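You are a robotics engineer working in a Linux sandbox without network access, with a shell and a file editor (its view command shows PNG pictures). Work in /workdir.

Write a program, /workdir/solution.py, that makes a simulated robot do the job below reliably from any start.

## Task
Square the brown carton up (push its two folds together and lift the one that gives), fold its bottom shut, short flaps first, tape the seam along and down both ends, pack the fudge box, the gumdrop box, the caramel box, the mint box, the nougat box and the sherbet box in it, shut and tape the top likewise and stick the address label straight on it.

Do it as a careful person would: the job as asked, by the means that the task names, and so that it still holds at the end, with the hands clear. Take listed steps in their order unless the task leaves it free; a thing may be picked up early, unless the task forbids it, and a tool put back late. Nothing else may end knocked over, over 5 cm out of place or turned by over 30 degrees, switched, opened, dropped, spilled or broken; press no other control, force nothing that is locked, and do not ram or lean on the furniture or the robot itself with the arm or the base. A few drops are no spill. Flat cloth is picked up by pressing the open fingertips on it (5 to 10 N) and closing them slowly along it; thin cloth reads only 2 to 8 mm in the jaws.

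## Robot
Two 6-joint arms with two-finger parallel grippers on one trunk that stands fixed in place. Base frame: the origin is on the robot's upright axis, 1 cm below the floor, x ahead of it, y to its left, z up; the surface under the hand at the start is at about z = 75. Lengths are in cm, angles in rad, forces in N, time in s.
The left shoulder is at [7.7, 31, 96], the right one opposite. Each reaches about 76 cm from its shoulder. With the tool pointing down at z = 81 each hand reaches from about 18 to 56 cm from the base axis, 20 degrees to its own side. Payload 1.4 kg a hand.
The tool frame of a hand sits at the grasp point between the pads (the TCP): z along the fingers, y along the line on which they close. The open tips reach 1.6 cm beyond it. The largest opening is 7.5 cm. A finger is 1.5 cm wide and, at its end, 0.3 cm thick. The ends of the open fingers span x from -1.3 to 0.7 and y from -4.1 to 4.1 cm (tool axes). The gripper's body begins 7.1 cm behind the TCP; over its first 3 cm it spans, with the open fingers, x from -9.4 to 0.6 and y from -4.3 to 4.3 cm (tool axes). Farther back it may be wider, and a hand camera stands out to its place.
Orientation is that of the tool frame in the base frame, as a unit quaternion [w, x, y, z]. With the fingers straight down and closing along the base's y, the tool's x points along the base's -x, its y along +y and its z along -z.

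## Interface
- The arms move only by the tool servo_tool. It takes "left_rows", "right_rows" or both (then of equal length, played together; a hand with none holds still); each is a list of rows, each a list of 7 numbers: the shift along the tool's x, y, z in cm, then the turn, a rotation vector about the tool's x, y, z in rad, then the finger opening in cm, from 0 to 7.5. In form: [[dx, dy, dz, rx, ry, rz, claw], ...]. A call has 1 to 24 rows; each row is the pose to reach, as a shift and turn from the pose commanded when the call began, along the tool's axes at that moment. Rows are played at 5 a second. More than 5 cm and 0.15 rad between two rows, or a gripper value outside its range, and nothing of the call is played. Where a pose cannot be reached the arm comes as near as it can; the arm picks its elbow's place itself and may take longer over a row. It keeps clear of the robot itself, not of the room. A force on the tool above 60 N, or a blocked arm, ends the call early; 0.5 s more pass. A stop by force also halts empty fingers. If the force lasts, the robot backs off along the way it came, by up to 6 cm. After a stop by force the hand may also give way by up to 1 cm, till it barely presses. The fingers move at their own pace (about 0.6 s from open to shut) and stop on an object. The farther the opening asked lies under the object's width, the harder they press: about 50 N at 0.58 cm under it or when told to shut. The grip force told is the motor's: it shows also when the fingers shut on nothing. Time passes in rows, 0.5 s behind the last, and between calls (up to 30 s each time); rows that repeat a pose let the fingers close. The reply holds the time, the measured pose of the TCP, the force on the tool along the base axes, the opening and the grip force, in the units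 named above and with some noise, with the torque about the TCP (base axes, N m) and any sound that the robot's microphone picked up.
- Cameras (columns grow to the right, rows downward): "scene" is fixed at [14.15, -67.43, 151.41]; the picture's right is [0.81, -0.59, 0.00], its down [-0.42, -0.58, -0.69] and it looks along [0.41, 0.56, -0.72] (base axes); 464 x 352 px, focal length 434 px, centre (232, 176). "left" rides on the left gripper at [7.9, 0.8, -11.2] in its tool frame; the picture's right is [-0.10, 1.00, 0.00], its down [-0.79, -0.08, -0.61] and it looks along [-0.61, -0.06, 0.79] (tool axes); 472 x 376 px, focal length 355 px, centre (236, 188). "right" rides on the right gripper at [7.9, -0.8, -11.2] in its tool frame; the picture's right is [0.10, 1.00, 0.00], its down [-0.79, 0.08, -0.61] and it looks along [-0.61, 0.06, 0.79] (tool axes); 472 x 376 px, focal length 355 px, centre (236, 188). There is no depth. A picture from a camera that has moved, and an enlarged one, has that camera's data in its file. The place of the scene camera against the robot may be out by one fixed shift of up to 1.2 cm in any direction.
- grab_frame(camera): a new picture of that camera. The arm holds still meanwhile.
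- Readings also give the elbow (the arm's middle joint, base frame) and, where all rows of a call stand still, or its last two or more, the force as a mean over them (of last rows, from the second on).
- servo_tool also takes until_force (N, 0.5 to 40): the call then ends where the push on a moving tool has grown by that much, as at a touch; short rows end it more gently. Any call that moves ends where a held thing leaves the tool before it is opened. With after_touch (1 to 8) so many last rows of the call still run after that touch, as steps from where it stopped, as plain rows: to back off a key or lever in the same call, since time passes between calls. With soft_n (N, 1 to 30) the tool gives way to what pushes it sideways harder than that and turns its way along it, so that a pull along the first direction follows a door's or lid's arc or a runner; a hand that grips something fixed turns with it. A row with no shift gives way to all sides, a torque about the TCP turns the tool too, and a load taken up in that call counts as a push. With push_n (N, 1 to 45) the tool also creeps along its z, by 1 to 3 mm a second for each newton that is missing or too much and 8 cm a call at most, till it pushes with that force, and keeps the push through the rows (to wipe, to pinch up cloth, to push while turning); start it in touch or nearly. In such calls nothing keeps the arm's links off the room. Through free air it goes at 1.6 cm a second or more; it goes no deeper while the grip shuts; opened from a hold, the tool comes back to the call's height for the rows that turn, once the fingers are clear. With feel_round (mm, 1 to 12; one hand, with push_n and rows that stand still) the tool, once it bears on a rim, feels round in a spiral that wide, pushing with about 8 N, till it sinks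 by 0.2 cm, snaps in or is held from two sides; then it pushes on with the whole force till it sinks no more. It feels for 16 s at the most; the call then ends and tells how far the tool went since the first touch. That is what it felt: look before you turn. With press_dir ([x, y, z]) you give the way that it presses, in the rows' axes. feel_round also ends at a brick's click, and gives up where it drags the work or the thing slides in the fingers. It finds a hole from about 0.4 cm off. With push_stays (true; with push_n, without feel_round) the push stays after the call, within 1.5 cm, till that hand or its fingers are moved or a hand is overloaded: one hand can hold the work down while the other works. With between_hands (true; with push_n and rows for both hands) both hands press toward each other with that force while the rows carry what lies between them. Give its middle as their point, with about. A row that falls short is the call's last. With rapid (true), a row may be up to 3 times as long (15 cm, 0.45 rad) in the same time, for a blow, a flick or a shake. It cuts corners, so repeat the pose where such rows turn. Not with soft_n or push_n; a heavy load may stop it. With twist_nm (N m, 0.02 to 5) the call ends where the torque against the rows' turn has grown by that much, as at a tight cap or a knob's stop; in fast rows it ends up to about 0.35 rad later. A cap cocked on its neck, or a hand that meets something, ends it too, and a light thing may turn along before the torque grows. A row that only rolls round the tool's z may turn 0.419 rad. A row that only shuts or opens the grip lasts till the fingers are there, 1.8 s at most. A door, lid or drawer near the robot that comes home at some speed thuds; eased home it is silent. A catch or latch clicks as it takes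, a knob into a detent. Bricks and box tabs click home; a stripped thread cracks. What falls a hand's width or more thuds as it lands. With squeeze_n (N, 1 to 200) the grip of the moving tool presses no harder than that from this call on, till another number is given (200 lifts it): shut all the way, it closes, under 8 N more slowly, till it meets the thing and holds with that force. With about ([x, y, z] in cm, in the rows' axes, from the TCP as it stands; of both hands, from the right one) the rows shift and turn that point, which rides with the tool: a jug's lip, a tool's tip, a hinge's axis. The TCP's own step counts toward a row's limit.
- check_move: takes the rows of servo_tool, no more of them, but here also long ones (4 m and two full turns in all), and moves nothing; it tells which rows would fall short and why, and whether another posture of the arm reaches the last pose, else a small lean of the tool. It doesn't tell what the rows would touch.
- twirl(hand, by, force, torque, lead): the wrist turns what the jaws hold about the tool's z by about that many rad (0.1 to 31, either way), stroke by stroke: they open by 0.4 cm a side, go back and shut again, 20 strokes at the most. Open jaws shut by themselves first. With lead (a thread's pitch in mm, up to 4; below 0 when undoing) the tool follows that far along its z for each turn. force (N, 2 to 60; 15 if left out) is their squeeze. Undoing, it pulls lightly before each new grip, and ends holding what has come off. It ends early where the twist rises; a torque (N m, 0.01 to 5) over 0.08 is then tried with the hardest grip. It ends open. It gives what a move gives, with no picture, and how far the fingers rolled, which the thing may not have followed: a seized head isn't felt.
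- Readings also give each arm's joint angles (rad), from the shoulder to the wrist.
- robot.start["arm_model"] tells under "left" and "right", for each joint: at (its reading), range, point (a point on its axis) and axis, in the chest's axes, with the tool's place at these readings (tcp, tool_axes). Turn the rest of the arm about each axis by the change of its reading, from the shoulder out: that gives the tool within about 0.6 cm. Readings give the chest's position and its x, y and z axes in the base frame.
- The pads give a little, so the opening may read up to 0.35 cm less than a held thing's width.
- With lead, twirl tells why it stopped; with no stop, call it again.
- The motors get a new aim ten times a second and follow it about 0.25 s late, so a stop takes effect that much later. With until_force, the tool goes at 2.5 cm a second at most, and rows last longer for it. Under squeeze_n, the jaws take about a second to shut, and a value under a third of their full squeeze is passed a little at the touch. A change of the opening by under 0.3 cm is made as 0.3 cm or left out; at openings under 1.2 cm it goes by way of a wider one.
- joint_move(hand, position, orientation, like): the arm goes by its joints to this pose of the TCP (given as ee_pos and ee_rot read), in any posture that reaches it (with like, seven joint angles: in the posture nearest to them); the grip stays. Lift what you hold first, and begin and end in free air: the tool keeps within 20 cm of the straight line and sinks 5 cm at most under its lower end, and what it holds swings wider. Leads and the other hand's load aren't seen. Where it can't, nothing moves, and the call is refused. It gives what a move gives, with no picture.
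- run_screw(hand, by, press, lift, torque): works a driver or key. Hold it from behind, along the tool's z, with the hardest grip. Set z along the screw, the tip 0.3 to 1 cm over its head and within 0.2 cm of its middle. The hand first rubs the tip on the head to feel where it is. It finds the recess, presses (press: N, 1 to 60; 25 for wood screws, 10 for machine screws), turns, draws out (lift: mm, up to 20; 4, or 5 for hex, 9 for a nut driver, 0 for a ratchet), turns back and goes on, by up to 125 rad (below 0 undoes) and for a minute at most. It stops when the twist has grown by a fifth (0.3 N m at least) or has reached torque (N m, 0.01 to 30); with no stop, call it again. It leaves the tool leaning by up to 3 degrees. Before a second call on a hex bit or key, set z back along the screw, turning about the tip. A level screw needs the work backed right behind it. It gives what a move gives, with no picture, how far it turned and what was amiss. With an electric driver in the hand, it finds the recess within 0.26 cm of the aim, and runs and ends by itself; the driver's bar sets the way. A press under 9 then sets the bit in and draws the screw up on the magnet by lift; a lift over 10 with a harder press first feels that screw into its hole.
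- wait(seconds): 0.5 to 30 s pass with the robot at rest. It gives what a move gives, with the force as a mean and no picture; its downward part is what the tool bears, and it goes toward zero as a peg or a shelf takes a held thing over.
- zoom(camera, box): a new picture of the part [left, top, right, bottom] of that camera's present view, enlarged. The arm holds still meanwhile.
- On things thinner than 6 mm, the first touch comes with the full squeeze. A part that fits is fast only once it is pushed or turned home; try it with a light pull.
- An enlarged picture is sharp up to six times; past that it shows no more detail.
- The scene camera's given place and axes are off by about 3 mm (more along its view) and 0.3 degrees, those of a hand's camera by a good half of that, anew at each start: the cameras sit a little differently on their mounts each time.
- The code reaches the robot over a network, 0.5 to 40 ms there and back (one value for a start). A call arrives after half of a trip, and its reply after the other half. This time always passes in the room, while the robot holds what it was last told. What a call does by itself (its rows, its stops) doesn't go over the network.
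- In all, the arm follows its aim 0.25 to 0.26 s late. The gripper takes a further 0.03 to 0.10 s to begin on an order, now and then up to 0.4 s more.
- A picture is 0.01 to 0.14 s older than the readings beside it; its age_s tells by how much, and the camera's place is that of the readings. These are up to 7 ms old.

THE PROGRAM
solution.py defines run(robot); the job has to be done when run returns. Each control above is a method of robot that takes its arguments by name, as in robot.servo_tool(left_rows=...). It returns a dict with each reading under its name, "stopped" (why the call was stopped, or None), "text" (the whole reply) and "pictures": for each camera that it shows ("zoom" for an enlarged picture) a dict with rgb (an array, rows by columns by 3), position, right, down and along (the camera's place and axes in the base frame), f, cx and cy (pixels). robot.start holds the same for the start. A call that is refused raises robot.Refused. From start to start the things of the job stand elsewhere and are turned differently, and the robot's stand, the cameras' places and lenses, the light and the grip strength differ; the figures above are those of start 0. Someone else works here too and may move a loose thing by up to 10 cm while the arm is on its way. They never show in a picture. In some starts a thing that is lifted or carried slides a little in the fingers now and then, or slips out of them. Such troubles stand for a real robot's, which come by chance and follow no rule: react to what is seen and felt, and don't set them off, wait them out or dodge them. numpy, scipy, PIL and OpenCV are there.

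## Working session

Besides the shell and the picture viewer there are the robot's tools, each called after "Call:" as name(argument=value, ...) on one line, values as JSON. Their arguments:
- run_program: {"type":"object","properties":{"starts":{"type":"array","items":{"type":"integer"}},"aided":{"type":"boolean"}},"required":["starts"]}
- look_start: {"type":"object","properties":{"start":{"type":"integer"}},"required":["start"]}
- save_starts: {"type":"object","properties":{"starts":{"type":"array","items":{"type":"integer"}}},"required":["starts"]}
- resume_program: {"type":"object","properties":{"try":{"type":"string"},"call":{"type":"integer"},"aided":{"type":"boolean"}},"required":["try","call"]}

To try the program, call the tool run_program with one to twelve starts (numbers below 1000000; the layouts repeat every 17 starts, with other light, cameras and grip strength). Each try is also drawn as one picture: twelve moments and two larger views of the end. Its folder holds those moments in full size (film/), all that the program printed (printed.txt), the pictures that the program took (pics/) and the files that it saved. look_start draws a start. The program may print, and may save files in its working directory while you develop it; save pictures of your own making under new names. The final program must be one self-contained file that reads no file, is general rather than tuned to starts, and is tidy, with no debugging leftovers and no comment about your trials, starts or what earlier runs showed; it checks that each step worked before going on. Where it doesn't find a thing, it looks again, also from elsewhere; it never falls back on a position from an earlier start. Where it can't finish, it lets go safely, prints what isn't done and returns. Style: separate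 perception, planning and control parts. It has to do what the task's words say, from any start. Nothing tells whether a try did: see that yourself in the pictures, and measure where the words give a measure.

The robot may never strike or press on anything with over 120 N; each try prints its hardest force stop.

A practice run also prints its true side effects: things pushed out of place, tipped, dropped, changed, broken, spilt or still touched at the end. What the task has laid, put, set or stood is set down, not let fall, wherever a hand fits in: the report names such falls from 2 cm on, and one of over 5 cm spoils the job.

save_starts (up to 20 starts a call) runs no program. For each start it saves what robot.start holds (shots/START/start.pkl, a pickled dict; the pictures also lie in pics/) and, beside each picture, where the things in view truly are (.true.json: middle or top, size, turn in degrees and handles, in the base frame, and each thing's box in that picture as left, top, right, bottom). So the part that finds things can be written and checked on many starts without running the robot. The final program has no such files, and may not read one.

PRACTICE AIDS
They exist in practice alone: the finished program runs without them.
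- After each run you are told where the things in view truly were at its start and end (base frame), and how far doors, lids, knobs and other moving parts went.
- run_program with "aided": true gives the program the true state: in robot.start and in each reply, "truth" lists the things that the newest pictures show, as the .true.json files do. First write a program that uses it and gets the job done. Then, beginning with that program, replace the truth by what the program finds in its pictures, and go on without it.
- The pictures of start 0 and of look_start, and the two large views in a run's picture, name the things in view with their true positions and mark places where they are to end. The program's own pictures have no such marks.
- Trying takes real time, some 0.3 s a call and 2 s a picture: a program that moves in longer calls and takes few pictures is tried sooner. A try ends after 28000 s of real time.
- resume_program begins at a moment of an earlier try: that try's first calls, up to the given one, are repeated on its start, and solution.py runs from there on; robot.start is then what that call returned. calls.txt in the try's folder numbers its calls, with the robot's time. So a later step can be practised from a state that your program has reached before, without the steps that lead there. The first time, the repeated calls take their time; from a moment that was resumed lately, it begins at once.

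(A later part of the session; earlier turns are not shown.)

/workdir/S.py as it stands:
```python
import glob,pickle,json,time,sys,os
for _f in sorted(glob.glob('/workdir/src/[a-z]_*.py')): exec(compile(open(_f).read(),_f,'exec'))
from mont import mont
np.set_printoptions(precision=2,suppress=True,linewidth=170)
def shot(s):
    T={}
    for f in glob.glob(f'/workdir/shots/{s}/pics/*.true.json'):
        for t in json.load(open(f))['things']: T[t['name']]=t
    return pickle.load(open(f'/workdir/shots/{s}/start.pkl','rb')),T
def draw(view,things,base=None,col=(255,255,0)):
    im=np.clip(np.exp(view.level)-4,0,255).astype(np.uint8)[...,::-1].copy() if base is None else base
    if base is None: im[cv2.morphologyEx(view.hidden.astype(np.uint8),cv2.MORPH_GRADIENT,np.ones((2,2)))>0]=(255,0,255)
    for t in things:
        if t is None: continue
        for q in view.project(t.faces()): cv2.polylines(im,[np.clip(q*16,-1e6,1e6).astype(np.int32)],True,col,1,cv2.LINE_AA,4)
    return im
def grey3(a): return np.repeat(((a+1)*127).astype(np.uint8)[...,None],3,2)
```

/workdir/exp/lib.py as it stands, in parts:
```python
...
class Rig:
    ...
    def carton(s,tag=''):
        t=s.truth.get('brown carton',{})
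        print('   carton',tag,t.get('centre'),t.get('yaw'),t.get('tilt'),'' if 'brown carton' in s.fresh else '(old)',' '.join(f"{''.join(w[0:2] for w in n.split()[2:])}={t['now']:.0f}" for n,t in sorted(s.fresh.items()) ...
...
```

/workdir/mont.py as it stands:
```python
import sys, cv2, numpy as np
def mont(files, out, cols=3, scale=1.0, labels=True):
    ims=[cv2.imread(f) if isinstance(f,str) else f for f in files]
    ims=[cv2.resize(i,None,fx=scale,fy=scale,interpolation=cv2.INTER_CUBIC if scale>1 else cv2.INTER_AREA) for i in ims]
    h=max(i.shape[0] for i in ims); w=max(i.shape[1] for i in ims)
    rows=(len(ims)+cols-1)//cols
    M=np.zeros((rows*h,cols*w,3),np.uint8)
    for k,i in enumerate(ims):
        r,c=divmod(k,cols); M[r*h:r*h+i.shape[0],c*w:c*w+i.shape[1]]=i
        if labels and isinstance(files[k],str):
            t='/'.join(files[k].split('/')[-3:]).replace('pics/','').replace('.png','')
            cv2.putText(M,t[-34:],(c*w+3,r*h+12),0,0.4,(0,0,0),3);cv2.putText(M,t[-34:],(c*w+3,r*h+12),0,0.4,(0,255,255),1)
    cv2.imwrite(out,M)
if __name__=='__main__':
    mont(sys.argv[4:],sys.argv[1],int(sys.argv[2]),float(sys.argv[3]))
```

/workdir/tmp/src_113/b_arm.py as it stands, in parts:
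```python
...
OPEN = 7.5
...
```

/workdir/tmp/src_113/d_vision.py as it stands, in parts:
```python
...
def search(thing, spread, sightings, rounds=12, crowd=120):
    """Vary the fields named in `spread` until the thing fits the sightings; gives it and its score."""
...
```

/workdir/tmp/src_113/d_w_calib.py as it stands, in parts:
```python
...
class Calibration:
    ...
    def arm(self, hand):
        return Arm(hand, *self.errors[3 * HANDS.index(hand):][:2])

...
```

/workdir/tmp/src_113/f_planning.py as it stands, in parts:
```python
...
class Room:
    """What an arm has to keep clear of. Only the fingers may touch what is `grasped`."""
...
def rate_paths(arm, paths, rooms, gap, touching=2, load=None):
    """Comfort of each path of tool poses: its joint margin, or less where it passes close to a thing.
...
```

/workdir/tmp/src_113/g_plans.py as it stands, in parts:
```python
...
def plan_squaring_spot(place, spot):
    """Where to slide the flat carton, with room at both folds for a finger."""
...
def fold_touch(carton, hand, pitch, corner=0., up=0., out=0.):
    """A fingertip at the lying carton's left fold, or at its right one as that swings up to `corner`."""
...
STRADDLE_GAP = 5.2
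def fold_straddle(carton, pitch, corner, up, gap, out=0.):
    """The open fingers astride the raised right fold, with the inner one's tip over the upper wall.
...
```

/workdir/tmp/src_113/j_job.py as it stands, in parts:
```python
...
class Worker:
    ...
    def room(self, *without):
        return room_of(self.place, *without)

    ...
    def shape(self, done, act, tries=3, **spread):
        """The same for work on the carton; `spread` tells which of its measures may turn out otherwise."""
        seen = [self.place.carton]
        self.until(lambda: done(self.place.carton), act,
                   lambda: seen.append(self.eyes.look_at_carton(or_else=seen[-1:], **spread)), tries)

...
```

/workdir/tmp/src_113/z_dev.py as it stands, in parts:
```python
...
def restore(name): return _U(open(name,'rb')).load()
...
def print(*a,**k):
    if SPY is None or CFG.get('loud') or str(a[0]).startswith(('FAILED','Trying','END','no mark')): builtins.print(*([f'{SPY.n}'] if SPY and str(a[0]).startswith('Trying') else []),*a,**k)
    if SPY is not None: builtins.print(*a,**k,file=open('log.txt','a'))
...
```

```bash
cd /workdir && ./show square_up slide_flat fold_pitch squeeze_folds plan_fold_pitch fold_touch fold_straddle plan_squaring_spot squaring_spot 2>/dev/null; grep -n "SQUARING" src/*.py | head
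```

```text
# j_job.py
    def square_up(self):
        goal = plan_squaring_spot(self.place, self.spot)
        self.eyes.look_at_carton(x=3, y=3)
        self.shape(lambda carton: carton.is_near(goal, 2.5, 7), lambda: self.slide_flat(goal), 4, x=3, y=3)
        self.shape(lambda carton: carton.corner > 28, self.unfold, corner=15, y=3)
        self.shape(lambda carton: carton.corner > 84, self.overbend, corner=10, y=3)
# j_job.py
    def slide_flat(self, goal):
        """Between two pads, which grip the card where the fingers' outsides would slip."""
        hands, carton = self.hands, self.place.carton
        ways = [carton.moved_to(blend(carton.frame, goal.frame, part)) for part in np.linspace(0, 1, 6)]
        stations = [(carton, 4, 1.5), (carton, -0.1, 1.5), *((way, -0.1) for way in (carton, *ways)), (goal, 0.3, 1.5), (goal, 4, 1.5)]
        paths, aims, pull = {}, {}, 2 * unit(goal.place - carton.place)
        for hand in HANDS:
            pitch = plan_fold_pitch(hands.arm[hand], lambda pitch: [fold_clasp(way, hand, pitch, up, 1.5) for way in (carton, goal)
                                                                    for up in (4, 0.5)], self.room(carton), OPEN, 0)
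            paths[hand] = [fold_clasp(way, hand, pitch, *offsets) for way, *offsets in stations]
            forces = [*(carton.way(-push * SIDE[hand], 0, -2.5) for push in (0, 2, 6)),
                      *(way.way(-7 * SIDE[hand], 0, -1.5) + pull for way in ways[1:])]
            aims[hand] = [hands.pressing(hand, tool, force) for tool, force in zip(paths[hand][1:], forces)]
        hands.grip(left=OPEN, right=OPEN)
        for hand in HANDS:
            hands.travel(hand, paths[hand][0], self.room())
        for stage in (slice(1), slice(1, 3), slice(3, None)):
            hands.move(**{hand: aims[hand][stage] for hand in HANDS}, step=0.8)
        self.place.carton = ways[-1]
        hands.move(**{hand: paths[hand][-2:] for hand in HANDS}, step=1.2)
# j_job.py
    def fold_pitch(self, hand, corners):
        carton = self.place.carton
        return plan_fold_pitch(self.hands.arm[hand], lambda pitch: [fold_touch(carton, hand, pitch, corner, up, 1.5)
                                                                    for corner in corners for up in (4, 0.5)], self.room(carton), 0)
# j_job.py
    def squeeze_folds(self, carton, pitches, force, corner=0.):
        """Aims for both hands that push the two folds toward each other."""
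        tools = {'left': fold_touch(carton, 'left', pitches['left'], corner, -0.25),
                 'right': fold_touch(carton, 'right', pitches['right'], corner, -0.25 - 2.75 * ramp(corner, 25, 90))}
        way = unit(place_of(tools['right'] - tools['left']))
        forces = {'left': force * carton.way(1, 0, 0) - 2 * UP, 'right': -force * way}
        return {hand: self.hands.pressing(hand, tools[hand], forces[hand]) for hand in HANDS}
# g_plans.py
def plan_fold_pitch(arm, poses, room, gap, liked=15):
    """The forward pitch at which a hand keeps its fold within reach; `poses` gives its poses for a pitch."""
    pitches = np.arange(-25, 51, 5)
    comfort = rate_paths(arm, np.stack(poses(pitches), 1), room, gap)
    return pitches[best_of(comfort - 0.003 * np.abs(pitches - liked), 'reach the carton\'s fold')]
# g_plans.py
def fold_touch(carton, hand, pitch, corner=0., up=0., out=0.):
    """A fingertip at the lying carton's left fold, or at its right one as that swings up to `corner`."""
    half = (carton.length + carton.width * cos(carton.corner)) / 2
    along = -half - CARD - out if hand == 'left' else carton.length - half + carton.width * cos(corner) + 2 * CARD + out
    height = up + (hand == 'right') * carton.width * sin(corner)
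    lean = np.maximum(28, 0.75 * (corner - 40)) if hand == 'left' else 15 + np.clip(0.1 * (corner - 20), 0, 7)
    return fingertip_at(carton.point(along, 0, height), carton.frame @ rot_y(-lean) @ rot_z(90) @ rot_y(180 - pitch))
# g_plans.py
def fold_straddle(carton, pitch, corner, up, gap, out=0.):
    """The open fingers astride the raised right fold, with the inner one's tip over the upper wall.

    At the straddling gap the outer one's tip is at the right wall.
    """
    lean, slope = 38, np.clip(corner, 52, 104)
    fold = carton.length / 2 + carton.width * (cos(corner) - cos(carton.corner) / 2) + CARD
    along = fold - (STRADDLE_GAP * sin(lean) - up) * cos(slope) / sin(slope) - STRADDLE_GAP * cos(lean)
    inner = carton.frame @ shift(along + out, 0, carton.width * sin(corner) + 2 * CARD + up)
    return inner @ rot_y(lean - 20 * ramp(corner, 104, 136)) @ shift(gap / 2) @ rot_z(90) @ rot_y(180 - pitch) @ pose(-FINGERTIP)
# g_plans.py
def plan_squaring_spot(place, spot):
    """Where to slide the flat carton, with room at both folds for a finger."""
    carton = place.carton
    x, y, yaw = grid(np.arange(38, 52, 1.5), np.arange(-22, 12, 2), np.arange(-100, -74, 5))
    ways = [replace(carton, x=carton.x + part * (x - carton.x), y=carton.y + part * (y - carton.y),
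                    yaw=carton.yaw + part * (yaw - carton.yaw)) for part in (0.2, 0.5, 0.8, 1)]
    fixed, goals = [place.label, place.gun, place.board], ways[-1]
    space = [distance_to(fixed, way.patch((-21, 21), (-14, 14))).min(1) for way in ways]
    merit = (np.minimum(np.min(space, 0), 2) + np.minimum(space[-1], 4)
             + np.minimum(distance_to(fixed, goals.point(22, 0, 1.5)), 7)
             + np.minimum(place.inside_edges(goals.patch((-21, 4), (-14, 14))).min(1), 0)
             - 0.1 * np.hypot(x - spot.x + 1, y - spot.y) - 0.05 * np.abs(yaw + 87))
    return goals.moved_to(goals.frame[merit.argmax()])
```

```bash
cd /workdir && export PYTHONPATH=$PYTHONPATH:.:tmp OMP_NUM_THREADS=1 OPENBLAS_NUM_THREADS=1; ./show rate_paths best_of; cat > tmp/ob.py <<'E'
from S import *
J=restore('runs/113_start143/fail.pkl'); c0=J.place.carton; print(c0, J.spot)
def rate(carton,room,pitches=np.arange(-25,51,5)):
    stations = [(carton.corner, 3, STRADDLE_GAP, 3), *((corner, 1.6, STRADDLE_GAP) for corner in np.linspace(carton.corner, 104, 4)),
                    (104, 0, STRADDLE_GAP), *((corner, 0, OPEN) for corner in (104, 114, 124, 136)), (88, 3, OPEN, 3)]
    T=np.stack([fold_straddle(carton, pitches, *s) for s in stations],1)
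    return rate_paths(J.hands.arm['right'],T,room,OPEN),T
r,T=rate(c0,J.room(c0)); print(r.round(2))
r,T=rate(c0,Room(c0.table)); print(r.round(2))
for k in range(T.shape[1]): print(k,rate_paths(J.hands.arm['right'],T[:,k:k+1],Room(c0.table),OPEN).round(2))
for yaw in (-100,-90,-80):
    print('yaw',yaw)
    for x in (36,39,42,46,50):
        print(x,[round(float(rate(replace(c0,x=x,y=y,yaw=yaw),Room(c0.table))[0].max()),2) for y in range(-24,16,4)])
E
python tmp/ob.py
```

```text
# f_planning.py
def rate_paths(arm, paths, rooms, gap, touching=2, load=None):
    """Comfort of each path of tool poses: its joint margin, or less where it passes close to a thing.

    `rooms` is one room, or one for each pose. The last `touching` balls of the fingers may touch.
    """
    joints, margins = arm.solve(paths)
    comfort = np.minimum(margins.min(-1), 0.35)
    comfort[np.abs(np.diff(joints, axis=-2, prepend=joints[:, :1])).max((-1, -2)) > 2] = -1
    for index in range(paths.shape[1]):
        room = rooms[index] if isinstance(rooms, list) else rooms
        alive = comfort > 0
        if not alive.any():
            break
        clearances = room.clearances(*arm.balls(joints[alive, index], gap, load))[:, :-touching or None]
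        comfort[alive] = np.minimum(comfort[alive], 0.15 + 0.2 * clearances.min(-1))
    return np.where(comfort > 0, comfort, -np.inf)
# f_planning.py
def best_of(comfort, what):
    if not np.isfinite(comfort).any():
        raise NoWay(f'there is no way to {what}')
    return int(np.argmax(comfort))
Carton(x=np.float64(38.418119416494505), y=np.float64(-0.9765994627941172), table=np.float64(74.9976709541978), yaw=np.float64(-99.54755884127623), scale=np.float64(0.9996623024944793), corner=np.float64(42.93567562045478), N=0.0, R=0.0, F=0.0, L=0.0, lying=True, other_end_shut=False, contents=()) Carton(x=np.float64(42.0), y=np.float64(-6.5), table=np.float64(74.9976709541978), yaw=np.float64(-40.27679874215729), scale=np.float64(0.9996623024944793), corner=90, N=0.0, R=0.0, F=0.0, L=0, lying=False, other_end_shut=False, contents=())
[-inf 0.18 0.33 0.35 0.35 0.35 0.35 0.35 0.35 0.35 0.35 0.35 0.26 0.09 -inf -inf]
[-inf 0.18 0.33 0.35 0.35 0.35 0.35 0.35 0.35 0.35 0.35 0.35 0.26 0.09 -inf -inf]
0 [0.23 0.34 0.35 0.35 0.35 0.35 0.35 0.35 0.35 0.35 0.35 0.35 0.32 0.17 -inf -inf]
1 [0.34 0.35 0.35 0.35 0.35 0.35 0.35 0.35 0.35 0.35 0.35 0.35 0.26 0.09 -inf -inf]
2 [0.29 0.35 0.35 0.35 0.35 0.35 0.35 0.35 0.35 0.35 0.35 0.35 0.35 0.35 0.35 0.29]
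3 [0.29 0.35 0.35 0.35 0.35 0.35 0.35 0.35 0.35 0.35 0.35 0.35 0.35 0.35 0.35 0.35]
4 [0.35 0.35 0.35 0.35 0.35 0.35 0.35 0.35 0.35 0.35 0.35 0.35 0.35 0.35 0.35 0.35]
5 [0.35 0.35 0.35 0.35 0.35 0.35 0.35 0.35 0.35 0.35 0.35 0.35 0.35 0.35 0.35 0.35]
6 [0.35 0.35 0.35 0.35 0.35 0.35 0.35 0.35 0.35 0.35 0.35 0.35 0.35 0.35 0.35 0.35]
7 [0.35 0.35 0.35 0.35 0.35 0.35 0.35 0.35 0.35 0.35 0.35 0.35 0.35 0.35 0.35 0.35]
8 [0.24 0.35 0.35 0.35 0.35 0.35 0.35 0.35 0.35 0.35 0.35 0.35 0.35 0.35 0.35 0.35]
9 [-inf 0.18 0.33 0.35 0.35 0.35 0.35 0.35 0.35 0.35 0.35 0.35 0.35 0.35 0.35 0.35]
10 [0.23 0.35 0.35 0.35 0.35 0.35 0.35 0.35 0.35 0.35 0.35 0.35 0.35 0.35 0.35 0.35]
yaw -100
36 [0.35, 0.35, 0.35, 0.35, 0.35, 0.35, 0.35, 0.35, 0.35, 0.35]
39 [0.35, 0.35, 0.35, 0.35, 0.35, 0.35, 0.35, 0.35, 0.35, 0.35]
42 [0.35, 0.35, 0.35, 0.35, 0.35, 0.35, 0.35, 0.35, 0.35, 0.35]
46 [0.35, 0.35, 0.35, 0.35, 0.35, 0.35, 0.35, 0.35, 0.35, 0.35]
50 [0.35, 0.35, 0.35, 0.35, 0.35, 0.35, 0.35, 0.35, 0.35, 0.21]
yaw -90
36 [0.35, 0.35, 0.35, 0.35, 0.35, 0.35, 0.35, 0.35, 0.35, 0.35]
39 [0.35, 0.35, 0.35, 0.35, 0.35, 0.35, 0.35, 0.35, 0.35, 0.35]
42 [0.35, 0.35, 0.35, 0.35, 0.35, 0.35, 0.35, 0.35, 0.35, 0.35]
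46 [0.35, 0.35, 0.35, 0.35, 0.35, 0.35, 0.35, 0.35, 0.35, 0.35]
50 [0.35, 0.35, 0.35, 0.35, 0.35, 0.35, 0.35, 0.35, 0.35, 0.35]
yaw -80
36 [0.35, 0.35, 0.35, 0.35, 0.35, 0.35, 0.35, 0.35, 0.35, 0.35]
39 [0.35, 0.35, 0.35, 0.35, 0.35, 0.35, 0.35, 0.35, 0.35, 0.35]
42 [0.35, 0.35, 0.35, 0.35, 0.35, 0.35, 0.35, 0.35, 0.35, 0.35]
46 [0.35, 0.35, 0.35, 0.35, 0.35, 0.35, 0.35, 0.35, 0.35, 0.35]
50 [0.35, 0.35, 0.35, 0.35, 0.35, 0.35, 0.35, 0.35, 0.35, 0.35]
```

```bash
cd /workdir && export PYTHONPATH=$PYTHONPATH:.:tmp OMP_NUM_THREADS=1 OPENBLAS_NUM_THREADS=1; cat > tmp/ob.py <<'E'
from S import *
J=restore('runs/113_start143/fail.pkl'); c0=J.place.carton
P=np.arange(-25,51,5)
T=np.stack([fold_touch(c0,'left',P,104,up,1.5) for up in (4,.5)],1)
print(T[5,1,:3,3])
print(rate_paths(J.hands.arm['left'],T,J.room(c0),0).round(2))
print(rate_paths(J.hands.arm['left'],T,Room(c0.table),0).round(2))
for n,b in J.place.boxes.items(): print(n,b.place.round(1),rate_paths(J.hands.arm['left'],T,J.room(c0,b),0).max())
print(J.place.board, J.packing_spot, plan_squaring_spot(J.place,J.spot))
E
python tmp/ob.py; ./show gather_boxes lies_well fetch_box packing_room packing_area busy_ground
```

```text
[41.64 19.99 76.57]
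[-inf -inf -inf -inf -inf -inf -inf -inf -inf -inf -inf -inf -inf -inf -inf -inf]
[-inf -inf 0.03 0.21 0.23 0.23 0.23 0.23 0.23 0.22 0.22 0.21 0.2  0.19 0.17 0.07]
fudge [51.5 39.5 75. ] -inf
nougat [50. 26. 75.] 0.04822068298243444
sherbet [40.  26.4 75. ] 0.22377505868009562
caramel [39.5 38.  75. ] -inf
mint [60.5 27.5 75. ] -inf
gumdrop [24.  24.9 75. ] -inf
Board(x=np.float64(65.57218184865985), y=np.float64(-18.195556141967497), table=np.float64(74.9976709541978), yaw=np.float64(358.0), scale=1.0) Carton(x=np.float64(43.0), y=np.float64(7.0), table=np.float64(74.9976709541978), yaw=np.float64(-26.76769844094131), scale=np.float64(0.9996623024944793), corner=90, N=0.0, R=0.0, F=0.0, L=-16, lying=False, other_end_shut=True, contents=()) Carton(x=np.float64(41.0), y=np.float64(-6.0), table=np.float64(74.9976709541978), yaw=np.float64(-85.0), scale=np.float64(0.9996623024944793), corner=np.float64(42.93567562045478), N=0.0, R=0.0, F=0.0, L=0.0, lying=True, other_end_shut=False, contents=())
# j_job.py
    def gather_boxes(self):
        """Take the boxes off the ground that the carton will need, and bring them within the left hand's reach."""
        place, goal = self.place, plan_squaring_spot(self.place, self.spot)
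        ways = [place.carton.moved_to(blend(place.carton.frame, goal.frame, part)) for part in (0, 0.3, 0.6, 1)]
        busy = busy_ground(*((way, (-21, 21), (-14.5, 14.5)) for way in ways[1:]), *((way, (-25, -21), (-5, 3)) for way in ways),
                           (goal, (-25, 5), (-16, 16)), (self.spot, (-21, 19), (-14, 14)),
                           (plan_rolling_spot(place, self.spot), (-14, 14), (-26, 11)), self.packing_area())
        for name in 2 * sorted(BOXES, key=lambda name: norm(place.boxes[name].place - place_of(self.hands.arm['left'].base))):
            self.until(lambda: self.lies_well(name, busy), lambda: self.fetch_box(name, busy), self.eyes.check_boxes, tries=14)
# j_job.py
    def lies_well(self, name, busy):
        box = self.place.boxes[name]
        grasps, comfort = rate_picks(self.hands.arm['left'], box, self.packing_room(box), neat=False)
        steep = grasps[:, 2, 2] < -cos(50)
        return distance_to([box], busy).min() > 0 and box.table < self.place.table + CARD and (comfort[steep] > 0.05).any()
# j_job.py
    def fetch_box(self, name, busy):
        """Bring a box to where the left hand reaches it well or, failing that, a stage nearer.

        The easiest way is taken; one that has been tried on this box before counts for less.
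        """
        arms, place, box = self.hands.arm, self.place, self.eyes.look_at_box(name)
        ways = {'left': lambda: self.move_box(name, 'left', *free_spots(arms['left'], box, place, busy, self.packing_room(box))),
                'right': lambda: self.move_box(name, 'right', *handover_spots(box, place.carton)),
                'drag': lambda: self.drag_box(name),
                'nudge': lambda: self.nudge_box(name)}
        ease = {**rate_hands(arms, box, place, self.room_round(box)), 'drag': 0.03, 'nudge': -0.4}
        for way in sorted(ease, key=lambda way: (0.25 if way == 'drag' else 0.07) * self.tried[name, way] - ease[way]):
            self.tried[name, way] += 1
            with contextlib.suppress(NoWay):
                return ways[way]()
            self.tried[name, way] -= 1
        raise NoWay(f'there is no way to get at the {name} box')
# j_job.py
    def packing_room(self, box):
        """The room in which the box will be picked up for packing."""
        return self.room(box, self.place.carton).plus(self.packing_spot.blocks(), spare=3.5)
# j_job.py
    def packing_area(self):
        return self.packing_spot, (-20, 19), (-14, 11)
# g_plans.py
def busy_ground(*areas):
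    """Points that cover the areas, each given as a carton and limits in its frame."""
    return np.vstack([carton.patch(along, across) for carton, along, across in areas])
```

```bash
cd /workdir && sed -n '/^#16/,$p' runs/113_start145/log.txt | grep -v "let_go\|draw_back\|sync" | cut -c1-200 | tail -48; ./show take_between_tips shift_standing bring_toward set_on_spot plan_slide plan_turn fold_short_top_flaps
```

```text
#16 pack the sherb @905 2s
   910 . take_between_tips:11 | l tip -0.2 8.9 6.4 lag 0.2 -0.0 0.4 F 3 4 -1 g0.0/40 | r tip -0.1 -9.2 6.3 lag 0.1 0.3 0.5 F -0 -4 1 g0.0/39
   912 . shift_standing:6 | l tip 8.4 -0.4 6.6 lag -1.4 -5.0 1.3 F -6 8 1 g0.0/40 | r tip 8.9 -17.9 7.7 lag 0.1 0.7 0.9 F -3 -3 -0 g0.0/40
   913 . shift_standing:9 | l tip 0.3 8.9 6.6 lag -1.8 -5.0 1.3 F 3 12 -2 g0.0/40 | r tip -0.2 -8.7 7.9 lag 0.3 0.5 0.7 F 1 -0 -2 g0.0/39
   914 . shift_standing:10 | l tip -0.1 11.3 6.7 lag 0.0 -0.1 0.1 F -3 -2 2 g0.0/40 | r tip -0.5 -12.7 6.6 lag 0.1 0.0 0.2 F 1 0 -1 g0.0/40
  921 see(41.1,-3.1,-32) c90 L-16 | T(41.2,-3.2,-32) t0 c89 ft-2 lt-16
   925 . take_between_tips:11 | l tip -0.1 8.9 6.6 lag 0.1 -0.1 0.2 F 3 3 -0 g0.0/35 | r tip 0.0 -8.9 6.7 lag -0.0 0.1 0.1 F 1 -3 2 g0.0/41
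   926 . shift_standing:6 | l tip 5.5 8.4 6.8 lag -1.0 -4.3 1.1 F -4 6 2 g0.0/35 | r tip 6.0 -8.9 6.9 lag 0.4 1.0 0.8 F -3 -8 1 g0.0/40
   927 . shift_standing:9 | l tip -0.2 8.7 6.7 lag -0.9 -4.1 1.1 F -5 6 -1 g0.0/35 | r tip 0.1 -8.7 6.9 lag 0.4 0.8 0.8 F -1 -6 -0 g0.0/40
   928 . shift_standing:10 | l tip 0.4 12.0 6.7 lag 0.0 0.1 0.1 F -4 -4 1 g0.0/36 | r tip -0.2 -12.2 6.5 lag 0.1 0.1 0.3 F 1 1 -2 g0.0/40
  935 see(41.1,-3.2,-33) c90 L-16 | T(41.2,-3.2,-33) t0 c89 ft-2 lt-16
   939 . take_between_tips:11 | l tip -0.1 9.0 6.5 lag 0.1 -0.1 0.3 F 2 3 -2 g0.0/40 | r tip 0.0 -8.9 6.8 lag -0.0 0.0 0.0 F 0 -1 1 g0.0/40
   940 . shift_standing:6 | l tip 5.4 8.5 6.8 lag -1.0 -4.3 1.1 F -1 10 0 g0.0/40 | r tip 5.9 -8.8 6.9 lag 0.4 1.0 0.8 F -3 -9 1 g0.0/40
   941 . shift_standing:9 | l tip -0.2 8.7 6.7 lag -0.8 -4.1 1.1 F -6 5 1 g0.0/40 | r tip 0.1 -8.7 6.9 lag 0.4 0.8 0.8 F 0 -7 -0 g0.0/40
   942 . shift_standing:10 | l tip 0.3 12.0 6.7 lag 0.1 0.0 0.1 F -4 -3 1 g0.0/40 | r tip -0.2 -12.1 6.5 lag 0.2 0.1 0.3 F 0 1 -2 g0.0/40
  949 see(41.2,-3.1,-33) c90 L-16 | T(41.3,-3.1,-33) t0 c89 ft-2 lt-16
   953 . take_between_tips:11 | l tip -0.1 8.9 6.5 lag 0.1 -0.0 0.3 F 3 3 -2 g0.0/36 | r tip 0.0 -9.0 6.7 lag -0.0 0.1 0.1 F -0 -5 1 g0.0/40
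   954 . shift_standing:6 | l tip 5.3 8.4 6.8 lag -0.9 -4.3 1.1 F -4 8 -0 g0.0/36 | r tip 5.9 -8.9 6.9 lag 0.5 1.0 0.8 F -2 -8 2 g0.0/40
   955 . shift_standing:9 | l tip -0.2 8.7 6.8 lag -0.8 -4.1 1.1 F -5 6 0 g0.0/36 | r tip 0.2 -8.7 7.0 lag 0.4 0.8 0.7 F -2 -6 0 g0.0/40
   956 . shift_standing:10 | l tip 0.5 12.0 6.7 lag 0.0 0.0 0.1 F -3 -2 2 g0.0/36 | r tip -0.1 -12.1 6.5 lag 0.1 0.1 0.3 F 1 1 -2 g0.0/40
  963 see(41.2,-3.1,-33) c90 L-16 | T(41.3,-3.2,-33) t0 c89 ft-2 lt-16
FAILED fold the short top flaps 963 Trouble('it did not work in several tries') until:2307 < shape:2312 < set_on_spot:2793 < fold_short_top_flaps:2950 < run:3357
   964 end T(41.3,-3.2,-33) t0 c89 ft-2 lt-16
# j_job.py
    def take_between_tips(self, plan, goal, squeeze):
        """Set both fingertips on the carton; gives each hand's planned poses from there on, and the aims that squeeze at them."""
        hands, carton = self.hands, self.place.carton
        paths = {hand: plan(hands.arm[hand], hand, carton, goal, self.room(carton), squeeze) for hand in HANDS}
        ways = unit(apply(paths['right'], FINGERTIP) - apply(paths['left'], FINGERTIP))
        aims = {hand: [hands.pressing(hand, tool, -squeeze * SIDE[hand] * way) for tool, way in zip(paths[hand], ways)][1:-1]
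                for hand in HANDS}
        hands.grip(left=0, right=0)
        self.give_way('left', paths['right'][:1])
        for hand in ('right', 'left'):
            hands.travel(hand, paths[hand][0], self.room())
        hands.move(**{hand: paths[hand][1] for hand in HANDS}, step=0.7)
        return {hand: paths[hand][1:] for hand in HANDS}, aims
# j_job.py
    def shift_standing(self, plan, goal, squeeze):
        """Between two fingertips, which at the end make up for what they have lagged."""
        hands, carton = self.hands, self.place.carton
        paths, aims = self.take_between_tips(plan, goal, squeeze)
        targets = {hand: goal.point(apply(inverse(carton.frame), hands.fingertip(hand))[0], -SIDE[hand] * (goal.width / 2 + CARD), 0)
                   for hand in HANDS}
        hands.move(**aims, step=0.7)
        lags = {hand: pose((targets[hand] - hands.fingertip(hand)) * [1, 1, 0]) for hand in HANDS}
        self.place.carton = carton.moved_to(goal.frame)
        hands.move(**{hand: lags[hand] @ aims[hand][-1] for hand in HANDS}, step=0.7)
        hands.move(**{hand: lags[hand] @ paths[hand][-2:] for hand in HANDS}, step=0.7)
# j_job.py
    def bring_toward(self, spot):
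        """A full carton would skew if it were turned by the middles of its walls, so it is first slid and then turned."""
        carton = self.place.carton
        if carton.is_near(spot, 2, 90):
            with contextlib.suppress(NoWay):
                return self.shift_standing(plan_turn, replace(carton, yaw=spot.yaw), 1)
        elif carton.contents:
            spot = replace(spot, yaw=carton.yaw)
        return self.shift_standing(plan_slide, spot, 9 if carton.contents else 6)
# j_job.py
    def set_on_spot(self, spot):
        leeway = iter(((2, 3), (2, 3), (2.5, 4), (3.5, 5), (5, 8)))
        self.shape(lambda carton: carton.is_near(spot, *next(leeway)), lambda: self.bring_toward(spot), 4, x=2, y=2, yaw=5)
# g_plans.py
def plan_slide(arm, hand, carton, goal, room, squeeze):
    """Poses in which a gripping fingertip takes the carton along by the middle of a wall."""
    frames, rooms = wall_touches(hand, carton, goal, 0, room)
    for least in (0.2, 0):
        with contextlib.suppress(NoWay):
            return plan_touch(arm, frames, rooms, SIDE[hand] * squeeze * Y, least=least)
    return plan_touch(arm, frames, rooms, SIDE[hand] * squeeze * Y, tip_lead)
# g_plans.py
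def plan_turn(arm, hand, carton, goal, room, squeeze):
    """Poses in which a fingertip turns the carton on the spot, by one end of a wall."""
    along = 0.35 * carton.length * SIDE[hand] * np.sign(goal.yaw - carton.yaw)
    return plan_touch(arm, *wall_touches(hand, carton, goal, along, room), SIDE[hand] * squeeze * Y, tip_lead)
# j_job.py
    def fold_short_top_flaps(self):
        self.set_on_spot(self.top_spot)
        for name in 'RL':
            self.crease_short_flap(name)
        self.shape(lambda carton: carton.L > 75 and self.hands.holding_down['right'], self.shut_and_hold_short_flaps, L=12, R=12)
```

```bash
cd /workdir && sed -n '/^#19/,$p' runs/113_start144/log.txt | grep -v "let_go\|sync" | cut -c1-200 | tail -48; ./show take_label lay_label stick_label rub_label_on label plan_labelling righted
```

```text
#19 tape the top @1314 7s
  1319 see(45.0,-5.9,-38) c90 N90 R105 F90 L94 | T(44.9,-6.1,-38) t0 c89 bt90 ft90 lt93 rt90
   1324 label (58.3,-51.1,-43.2) b0 (array([ 58.2, -51. ,  82.7]), -42.0, [82.3, 82.4])
   1328 . take_label:7 | r tip 34.0 -28.4 8.0 lag -0.0 0.1 0.0 F -2 1 1 g4.0/0
   1331 . take_label:11 | r tip 36.2 -28.6 17.5 lag 0.1 0.0 -0.0 F -0 -0 -3 g0.0/50
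   1334 . lay_label:6 | r tip -3.9 -5.1 11.6 lag -0.0 0.0 -0.1 F -0 -2 2 g0.0/50
   1337 label (42.2,-9.2,-34.8) b22 (array([42.7, -9.4, 86.6]), -38.0, [85.3, 87.3])
   1338 . lay_label:12 | r tip -2.0 -6.0 16.4 lag 0.5 1.0 2.6 F -1 0 -8 g0.0/50
   1339 . lay_label:6 | r tip -2.1 -5.5 14.6 lag -1.9 0.7 -3.1 F 3 -3 10 g0.0/50
   1347 . hold_down:5 | l tip 4.6 -4.1 14.4 lag -0.2 -0.0 -0.4 F 6 1 2 g0.0/39 | r tip -2.1 -5.5 14.6 lag -1.9 0.7 -3.1 F 3 -1 9 g0.0/51
   1348 . hold_down:8 | l tip 3.8 -3.8 10.2 lag -2.1 0.9 -4.6 F 1 1 12 g0.0/38 | r tip -2.2 -5.3 14.5 lag -1.8 0.5 -3.0 F 3 -1 8 g0.0/50
   1349 . stick_label:10 | l tip 3.8 -3.9 10.1 lag -2.1 0.9 -4.6 F -0 1 11 g0.0/39 | r tip -7.9 -4.8 15.5 lag -0.0 0.1 -0.1 F 1 -1 -1 g1.5/0
   1350 . lift_off:4 | l tip 3.9 -3.9 10.6 lag -0.1 0.1 -0.4 F -5 0 -2 g0.0/38
   1351 . draw_back:4 | l tip 3.5 -3.6 14.0 lag 0.1 0.1 0.5 F -1 -1 -1 g0.0/39
Trying again: the label is not on the carton
   1363 . draw_back:4 | l tip -8.3 7.2 30.6 lag 0.1 0.2 0.2 F -4 -3 -2 g7.5/0
   1366 . draw_back:4 | r tip -13.1 -64.2 33.7 lag 0.0 0.1 0.1 F 1 -0 -3 g4.3/0
  1372 see(43.0,-4.7,-43) c90 N90 R105 F90 L94 | T(42.9,-5.0,-44) t0 c89 bt90 ft90 lt93 rt90
Trying again: the label is not to be seen
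   1390 . draw_back:4 | l tip -71.4 6.5 34.9 lag 0.0 -0.1 0.3 F 0 -1 -2 g7.5/0
   1392 . draw_back:4 | r tip 18.4 -41.7 31.9 lag 0.1 0.1 0.1 F -1 2 -3 g7.5/0
  1397 see(43.0,-4.8,-43) c90 N90 R105 F90 L94 | T(42.9,-5.0,-44) t0 c89 bt90 ft90 lt93 rt90
Trying again: the label is not to be seen
   1415 . draw_back:4 | l tip -71.7 6.6 34.9 lag 0.1 -0.1 0.2 F 0 0 -2 g7.5/0
   1417 . draw_back:4 | r tip 18.4 -41.3 32.0 lag 0.0 0.0 0.1 F -3 2 -3 g7.5/0
FAILED stick the label on 1417 Trouble('the label is not to be seen') look_for:2186 < look_at_label:2221 < g:3268 < g:3302 < stick_label:3135
   1418 end (no truth)
# j_job.py
    def take_label(self, pick):
        hands, label = self.hands, self.place.label
        hands.grip(right=4)
        hands.travel('right', pose(label.way(-4.5, 0, 0)) @ pick, self.room())
        if not self.eyes.still_there(self.eyes.close_up(place_of(label.face), 30), label, lambda view: like_paper(view, label)):
            raise Trouble('the label has been moved')
        for pinch in pose(label.way([0, -0.4, -0.8], 0, 0)) @ pick:
            hands.move(right=pinch, step=1)
            hands.pinch('right')
            hands.wait(0.5)
            if hands.opening('right') < 0.2:
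                return hands.move(right=peeling(label, pinch, [2, 4, 6, 9.5]), step=0.6)
            hands.grip(right=4)
        raise Trouble('the fingers catch on the label feeder')
# j_job.py
    def lay_label(self, goal, put):
        """Unroll it from its far end, again if it is seen to lie askew; gives it as it lies, and the pinch."""
        hands, heights = self.hands, [8.5, 6.2, 5, 4, 3, 2, 1]
        self.give_way('left', [put])
        hands.travel('right', peeling(goal, put, heights[0] + 2), self.room().plus(self.place.carton.blocks(), spare=5), step=3)
        for tries_left in (2, 1, 0):
            hands.move(right=peeling(goal, put, heights), step=0.6)
            label = goal
            with contextlib.suppress(Trouble):
                label = self.eyes.look_at_laid_label(replace(goal, bent=18))
            if label.is_near(goal, 1, 2.5) or not tries_left:
                return replace(label, bent=0), put
            hands.move(right=peeling(goal, put, heights[::-1]), step=0.6)
            put = righted(hands.arm['right'], put, label, goal)
# j_job.py
    def stick_label(self):
        hands = self.hands
        self.eyes.look_at_carton()
        self.eyes.look_at_label()
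        goal, pick, put, pin = plan_labelling(hands.arm, self.place)
        self.take_label(pick)
        label, pinch = self.lay_label(goal, put)
        self.hold_down('left', fingertip_at(label.point(LABEL_PIN, 0, label.height), pin), 8, 0, 4)
        hands.gap['right'], hands.pinching['right'] = 1.4, False
        tools = [blend(pinch, pose(place_of(pinch), put[:3, :3]), part) for part in (0, 0, 0, 0.6, 1, 1)]
        hands.move(right=pose(label.way([0, 0, 0, -2, -4, -4], 0, [1.3, 1.5, 1.5, 1.8, 2.5, 5])) @ tools, step=0.5)
        self.lift_off('left', 4)
        self.clear_hands()
        return self.eyes.look_at_laid_label(label)
# j_job.py
    def rub_label_on(self, label):
        """Stroke it with a fingertip, away from where it already sticks and from its middle line outward."""
        hands = self.hands
        hand, tool, steady = plan_rubbing(hands.arm, self.place, label, self.RUB)
        self.clear_hands()
        self.hold_down(OTHER[hand], steady, 10, 0, 4)
        hands.grip(**{hand: 0})
        hands.travel(hand, fingertip_at(label.point(LABEL_PIN, 0, label.height + 4), tool), self.room())
        for across in (0, 1.5, -1.5, 3, -3):
            tools = fingertip_at(label.point([5, 5, 5, -6, -6], [0, 0, across, across, across], label.height), tool)
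            above = shift(z=1.8) @ tools
            hands.move(**{hand: [above[0], *hands.pressing(hand, tools, -self.RUB * UP), above[-1]]}, step=0.9)
        hands.draw_back(hand, 4, UP)
        self.lift_off(OTHER[hand], 4)
# j_job.py
    def label(self):
        label = self.persist(self.stick_label)
        on_carton = inverse(self.place.carton.frame) @ label.frame
        self.persist(lambda: self.rub_label_on(label))
        carton = self.eyes.look_at_carton()
        label = self.eyes.look_at_laid_label(label.moved_to(carton.frame @ on_carton))
        if abs(wrap(label.yaw - carton.yaw, 180)) > 6:
            raise Trouble('the label is askew')
# g_plans.py
def plan_labelling(arms, place):
    """The label as it is to lie beside the seam, the right hand's pinch at the feeder and there, and the left one's pin."""
    label, carton = place.label, place.carton
    tilt, slant, flip, turn, half = grid([20, 25, 30, 35], np.arange(-60, 61, 7.5), [0, 180], [0, 180], [-1, 1])
    x, y, _ = carton.point(0, half * 0.24 * carton.width, 0).T
    goals = Label(x, y, place.table, carton.yaw + turn, height=carton.top)
    picks, puts = label_pinch(label.face, tilt, slant, flip), label_pinch(goals.face, tilt, slant, flip)
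    paths = [np.stack([pose(lying.way(along, 0, up)) @ pinch for along, up in ((-4.5, 0), (0, 0), (2, 8), (-4, 5))], 1)
             for lying, pinch in ((label, picks), (goals, shift(z=0.8) @ puts))]
    rooms = room_of(place, label).plus(label.blocks()[:1]), room_of(place)
    comfort = np.minimum(*(rate_paths(arms['right'], path, room, 0) for path, room in zip(paths, rooms)))
    merit = np.minimum(comfort, 0.15) - 0.006 * tilt - 0.002 * np.abs(slant)
    for spare, best in itertools.product((4, 2, 0), np.argsort(-merit)[:np.isfinite(merit).sum()]):
        middles, radii = arms['right'].swept(paths[1][best, [0, 1, 3]], 2)
        room = replace(room_of(place), balls=(middles, radii + spare * np.minimum(radii / 2, 1)))
        with contextlib.suppress(NoWay):
            pin = plan_hold(arms['left'], apply(goals.face[best], LABEL_PIN * X), room, 8, 4)
            return goals.moved_to(goals.frame[best]), picks[best], puts[best], pin
    raise NoWay('there is no way to bring the label onto the carton')
# g_plans.py
def righted(arm, pinch, label, goal):
    """The pinch that lays the label at its goal, or as nearly as the arm can."""
    pinches = np.array([blend(pinch, goal.frame @ inverse(label.frame) @ pinch, part) for part in np.linspace(1, 0, 6)])
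    return pinches[np.minimum(arm.solve(peeling(goal, pinches[:, None], [1, 8]))[1].min(1), 0).argmax()]
```

```bash
cd /workdir && export PYTHONPATH=$PYTHONPATH:.:tmp; d=runs/113_start144; ls $d | grep "look13"; grep -n "\[13[0-9][0-9]\]" $d/log.txt; rm -f tmp/m.png; python3 mont.py tmp/m.png 4 0.8 $(ls $d/pics/*.png | awk -F'[/_]' '$5>=1390 && $5<=1440' | sort -t/ -k4 -n | head -12)
```

```text
look1309.pkl
look1314.pkl
look1319.pkl
look1324.pkl
look1337.pkl
look1344.pkl
look1361.pkl
look1372.pkl
look1388.pkl
look1397.pkl
```

View /workdir/tmp/m.png

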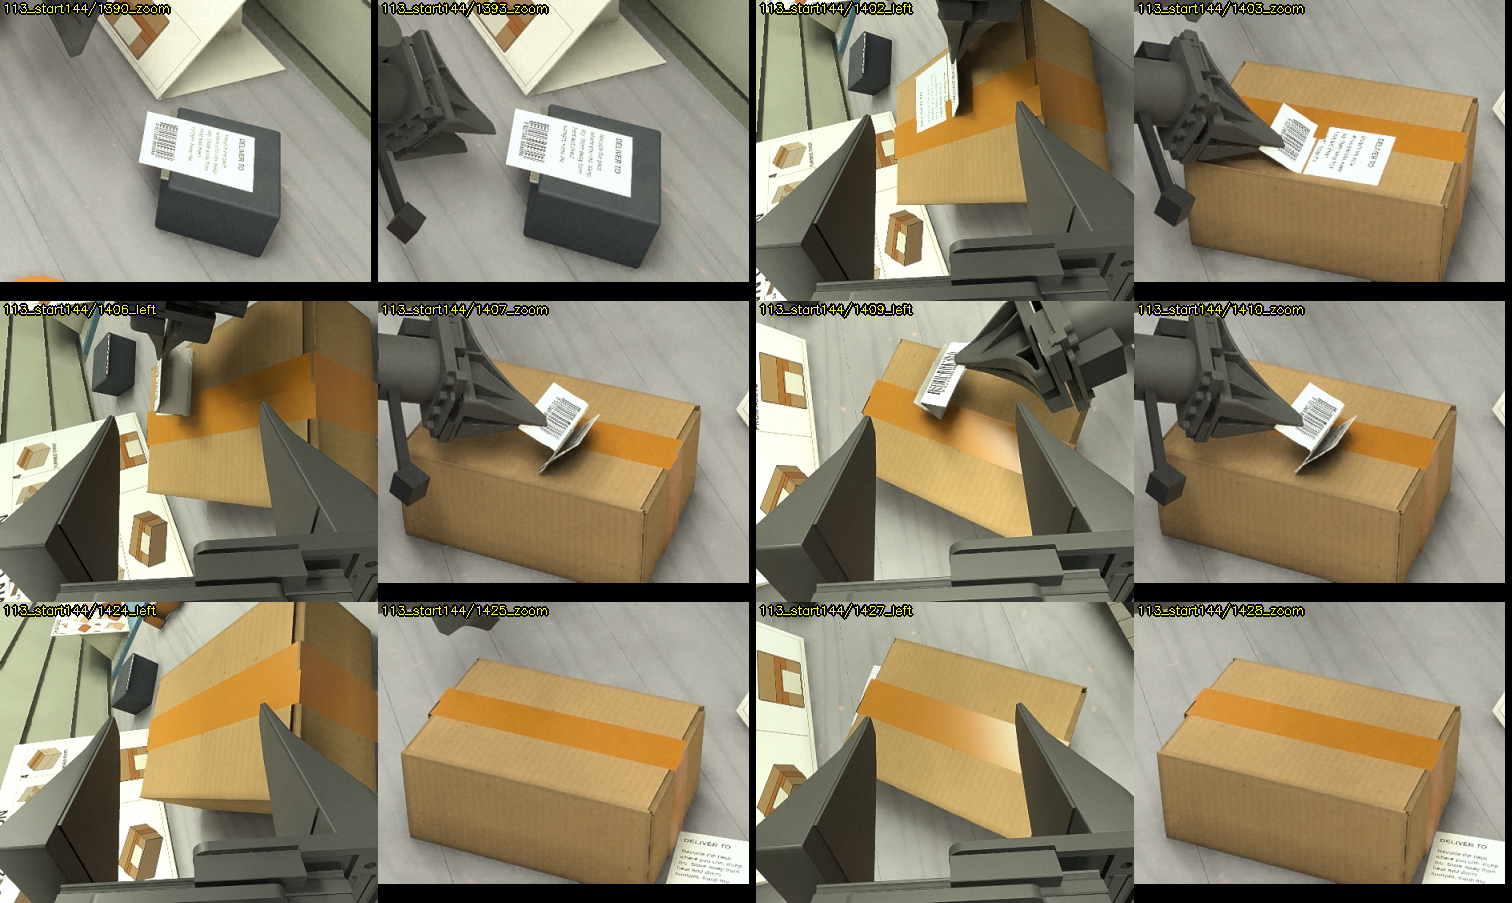

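```bash
cd /workdir && export PYTHONPATH=$PYTHONPATH:.:tmp; ./show label_pinch peeling Label look_at_laid_label; python - <<'E'
import glob,re
for d in sorted(glob.glob('runs/1[01][0-9]_start*')):
    try: L=open(d+'/log.txt').read()
    except: continue
    if '#19' not in L and 'take_label' not in L: continue
    L=L[L.find('take_label')-600:] if 'take_label' in L else ''
    if not L: continue
    y=re.search(r'\| T\(([-\d.]+),([-\d.]+),([-\d.]+)\)',L)
    lab=re.findall(r'label \(([-\d.]+),([-\d.]+),([-\d.]+)\) b(\d+) \(array\(\[(.*?)\]\), ([-\d.]+), \[(.*?)\]',L)
    F=re.findall(r'lay_label:(\d+) \| r tip \S+ \S+ (\S+) lag \S+ \S+ (\S+) F \S+ \S+ (\S+)',L)
    e=re.search(r'END.*label (\[.*?\] \S+)',L)
    print(d[5:],y and y[3],[(l[2],l[5],'b'+l[3]) for l in lab],[f for f in F],e and e[1])
E
```

```text
# g_plans.py
def label_pinch(face, tilt, slant, flip):
    """The tool with a label's end between its pads, bent up by the tilt."""
    tip = fingertip_at(vec(0, -1.6 * sin(slant), 0), rot_z(slant) @ rot_y(90) @ rot_z(90 + flip))
    return face @ shift(Label.LENGTH / 2 - LABEL_FREE) @ rot_y(tilt) @ tip
# g_plans.py
def peeling(label, pinch, heights):
    """The pinch at these heights over a label, whose far end stays in place until it hangs free."""
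    ahead = LABEL_FREE - np.sqrt(LABEL_FREE ** 2 - np.minimum(heights, 0.65 * LABEL_FREE) ** 2)
    return pose(label.way(ahead, 0, heights)) @ pinch
# c_things.py
class Label(Thing):
    """The label, with x along it away from the end that overhangs its feeder. That end may be bent up."""
    height: float = 7.5
    bent: float = 0.
    LENGTH, WIDTH = 11.4, 7.6

    face = property(lambda self: self.frame @ shift(z=self.height))

    def blocks(self):
        """The feeder, and the label on it."""
        return [Block(self.frame @ shift(2.6, 0, self.height / 2), vec(5.9, 6, self.height / 2)),
                Block(self.face, vec(self.LENGTH / 2, self.WIDTH / 2, 0.5))]

    def faces(self):
        halves = self.face @ shift(self.LENGTH / 4), self.face @ rot_y(self.bent) @ shift(-self.LENGTH / 4)
        return apply(np.stack(np.broadcast_arrays(*halves), -3), rectangle(self.LENGTH / 2, self.WIDTH))
# i_eyes.py
    def look_at_laid_label(self, expected):
        middle, views = place_of(expected.face), []
        for _ in range(2):
            views += self.glance('left', middle, (19, 34), views, steepness=25)
            label = find_laid_label(expected, views + [self.close_up(middle, 26)])
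            if label:
                return label
        raise Trouble('the label is not on the carton')
100_start104 -35 [('-4.2', '-4.0', 'b0'), ('-34.0', '-34.0', 'b15'), ('-33.5', '-34.0', 'b0'), ('-34.0', '-34.0', 'b0')] [('6', '11.0', '0.4', '1')] [0.1 3.8 5.3] 0.7
100_start105 -43 [('-14.5', '-14.0', 'b0'), ('-45.2', '-44.0', 'b23')] [('6', '11.4', '0.0', '-0')] [ 0.4 -4.6  5.3] 0.2
100_start107 -42 [('6.0', '6.0', 'b0')] [] None
100_start111 -40 [('-1.2', '-1.0', 'b0'), ('-39.2', '-39.0', 'b17'), ('-38.8', '-38.0', 'b0')] [('6', '11.4', '0.0', '1')] None
100_start112 -37 [('21.4', '21.0', 'b0'), ('-37.5', '-37.0', 'b16'), ('-36.8', '-38.0', 'b0')] [('6', '11.4', '0.0', '1')] [ 0.  -4.3  5.3] -1.7
100_start118 -38 [('24.1', '24.0', 'b0'), ('142.6', '143.0', 'b17'), ('142.9', '143.0', 'b0')] [('6', '11.6', '-0.2', '1')] [-0.3 -4.6  5.2] 0.3
108_start119 -37 [('-3.7', '-4.0', 'b0'), ('-36.7', '-37.0', 'b14'), ('-36.7', '-37.0', 'b0'), ('-36.5', '-37.0', 'b0')] [('6', '11.4', '0.1', '1')] [-0.4 -3.5  5.3] 0.5
108_start120 -41 [('-4.5', '-5.0', 'b0'), ('-40.3', '-41.0', 'b18')] [('6', '11.5', '-0.0', '1')] None
108_start127 -40 [('-42.2', '-42.0', 'b0')] [('6', '11.5', '-0.1', '3')] None
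108_start131 -40 [('-6.8', '-6.0', 'b0'), ('-39.6', '-39.0', 'b15')] [('6', '11.3', '0.1', '1')] None
108_start132 -41 [('-5.4', '-5.0', 'b0'), ('-39.6', '-40.0', 'b20')] [('6', '11.5', '-0.1', '0')] None
112_start124 -39 [('5.7', '6.0', 'b0'), ('131.3', '132.0', 'b21'), ('139.1', '143.0', 'b7'), ('144.6', '145.0', 'b31')] [('6', '11.4', '0.0', '0'), ('12', '18.9', '0.1', '-2'), ('6', '11.5', '-0.1', '1'), ('12', '18.7', '0.3', '-1'), ('6', '11.5', '-0.1', '1')] None
112_start126 -41 [('-4.7', '-4.0', 'b0'), ('144.1', '143.0', 'b18'), ('139.6', '139.0', 'b17')] [('6', '11.9', '-0.5', '2'), ('12', '18.8', '0.0', '-2'), ('6', '11.9', '-0.5', '2')] [-0.2  4.1  5.3] -1.9
112_start128 -41 [('-0.7', '-1.0', 'b0'), ('140.3', '140.0', 'b15'), ('140.2', '140.0', 'b0'), ('140.9', '140.0', 'b0')] [('6', '11.4', '0.0', '0')] [-0.8 -3.6  5.2] 0.2
112_start136 -42 [('-4.6', '-4.0', 'b0'), ('140.1', '141.0', 'b19'), ('137.9', '139.0', 'b22'), ('138.7', '139.0', 'b0')] [('6', '11.6', '-0.1', '0'), ('12', '16.4', '2.5', '-7'), ('6', '11.6', '-0.2', '2')] [-0.9 -3.5  5.3] -0.3
112_start138 -33 [('-4.0', '-4.0', 'b0'), ('-31.8', '-32.0', 'b12')] [('6', '11.3', '0.2', '2')] [0.  4.5 5.3] 1.3
112_start139 -44 [('-14.8', '-14.0', 'b0'), ('-44.1', '-44.0', 'b13')] [('6', '11.6', '-0.2', '4')] [ 0.4 -4.   5.3] -0.2
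112_start140 -41 [('-2.4', '-2.0', 'b0'), ('130.2', '140.0', 'b12'), ('140.1', '150.0', 'b12')] [('6', '11.7', '-0.2', '0'), ('12', '18.8', '0.2', '-1'), ('6', '11.7', '-0.2', '0')] None
113_start120 -36 [('-5.3', '-5.0', 'b0'), ('-35.5', '-37.0', 'b19'), ('-36.9', '-37.0', 'b0'), ('-37.1', '-37.0', 'b0')] [('6', '11.4', '0.0', '2')] [0.1 4.6 5.2] -0.2
113_start124 -42 [('5.5', '6.0', 'b0'), ('140.7', '140.0', 'b12')] [('6', '11.3', '0.1', '2')] [ 0.1 -4.2  5.2] 3.1
113_start142 -7 [('-22.8', '-23.0', 'b0'), ('-5.4', '-7.0', 'b14'), ('-7.7', '-8.0', 'b0'), ('-46.9', '-47.0', 'b0')] [('6', '11.4', '0.1', '2')] [ 0.3 -4.2  5.3] -0.1
113_start144 -38 [('-43.2', '-42.0', 'b0'), ('-34.8', '-38.0', 'b22')] [('6', '11.6', '-0.1', '2'), ('12', '16.4', '2.6', '-8'), ('6', '14.6', '-3.1', '10')] None
113_start146 -36 [('20.0', '21.0', 'b0'), ('148.4', '148.0', 'b17'), ('145.3', '145.0', 'b16'), ('145.1', '145.0', 'b0'), ('145.2', '145.0', 'b0')] [('6', '11.9', '-0.5', '3'), ('12', '16.7', '2.2', '-8'), ('6', '12.0', '-0.6', '1')] [-1.4 -4.   5.3] 0.3
113_start148 -37 [('-7.7', '-6.0', 'b0'), ('147.5', '147.0', 'b15'), ('143.4', '144.0', 'b14'), ('143.8', '144.0', 'b0')] [('6', '11.5', '-0.1', '2'), ('12', '18.8', '0.1', '-2'), ('6', '11.6', '-0.1', '1')] [-0.1 -4.2  5.3] -0.0
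113_start149 -38 [('-5.4', '-5.0', 'b0'), ('145.0', '145.0', 'b16'), ('141.7', '142.0', 'b16')] [('6', '11.8', '-0.4', '-1'), ('12', '17.3', '1.6', '-4'), ('6', '11.7', '-0.3', '2')] [-0.  -3.9  5.3] 2.5
```

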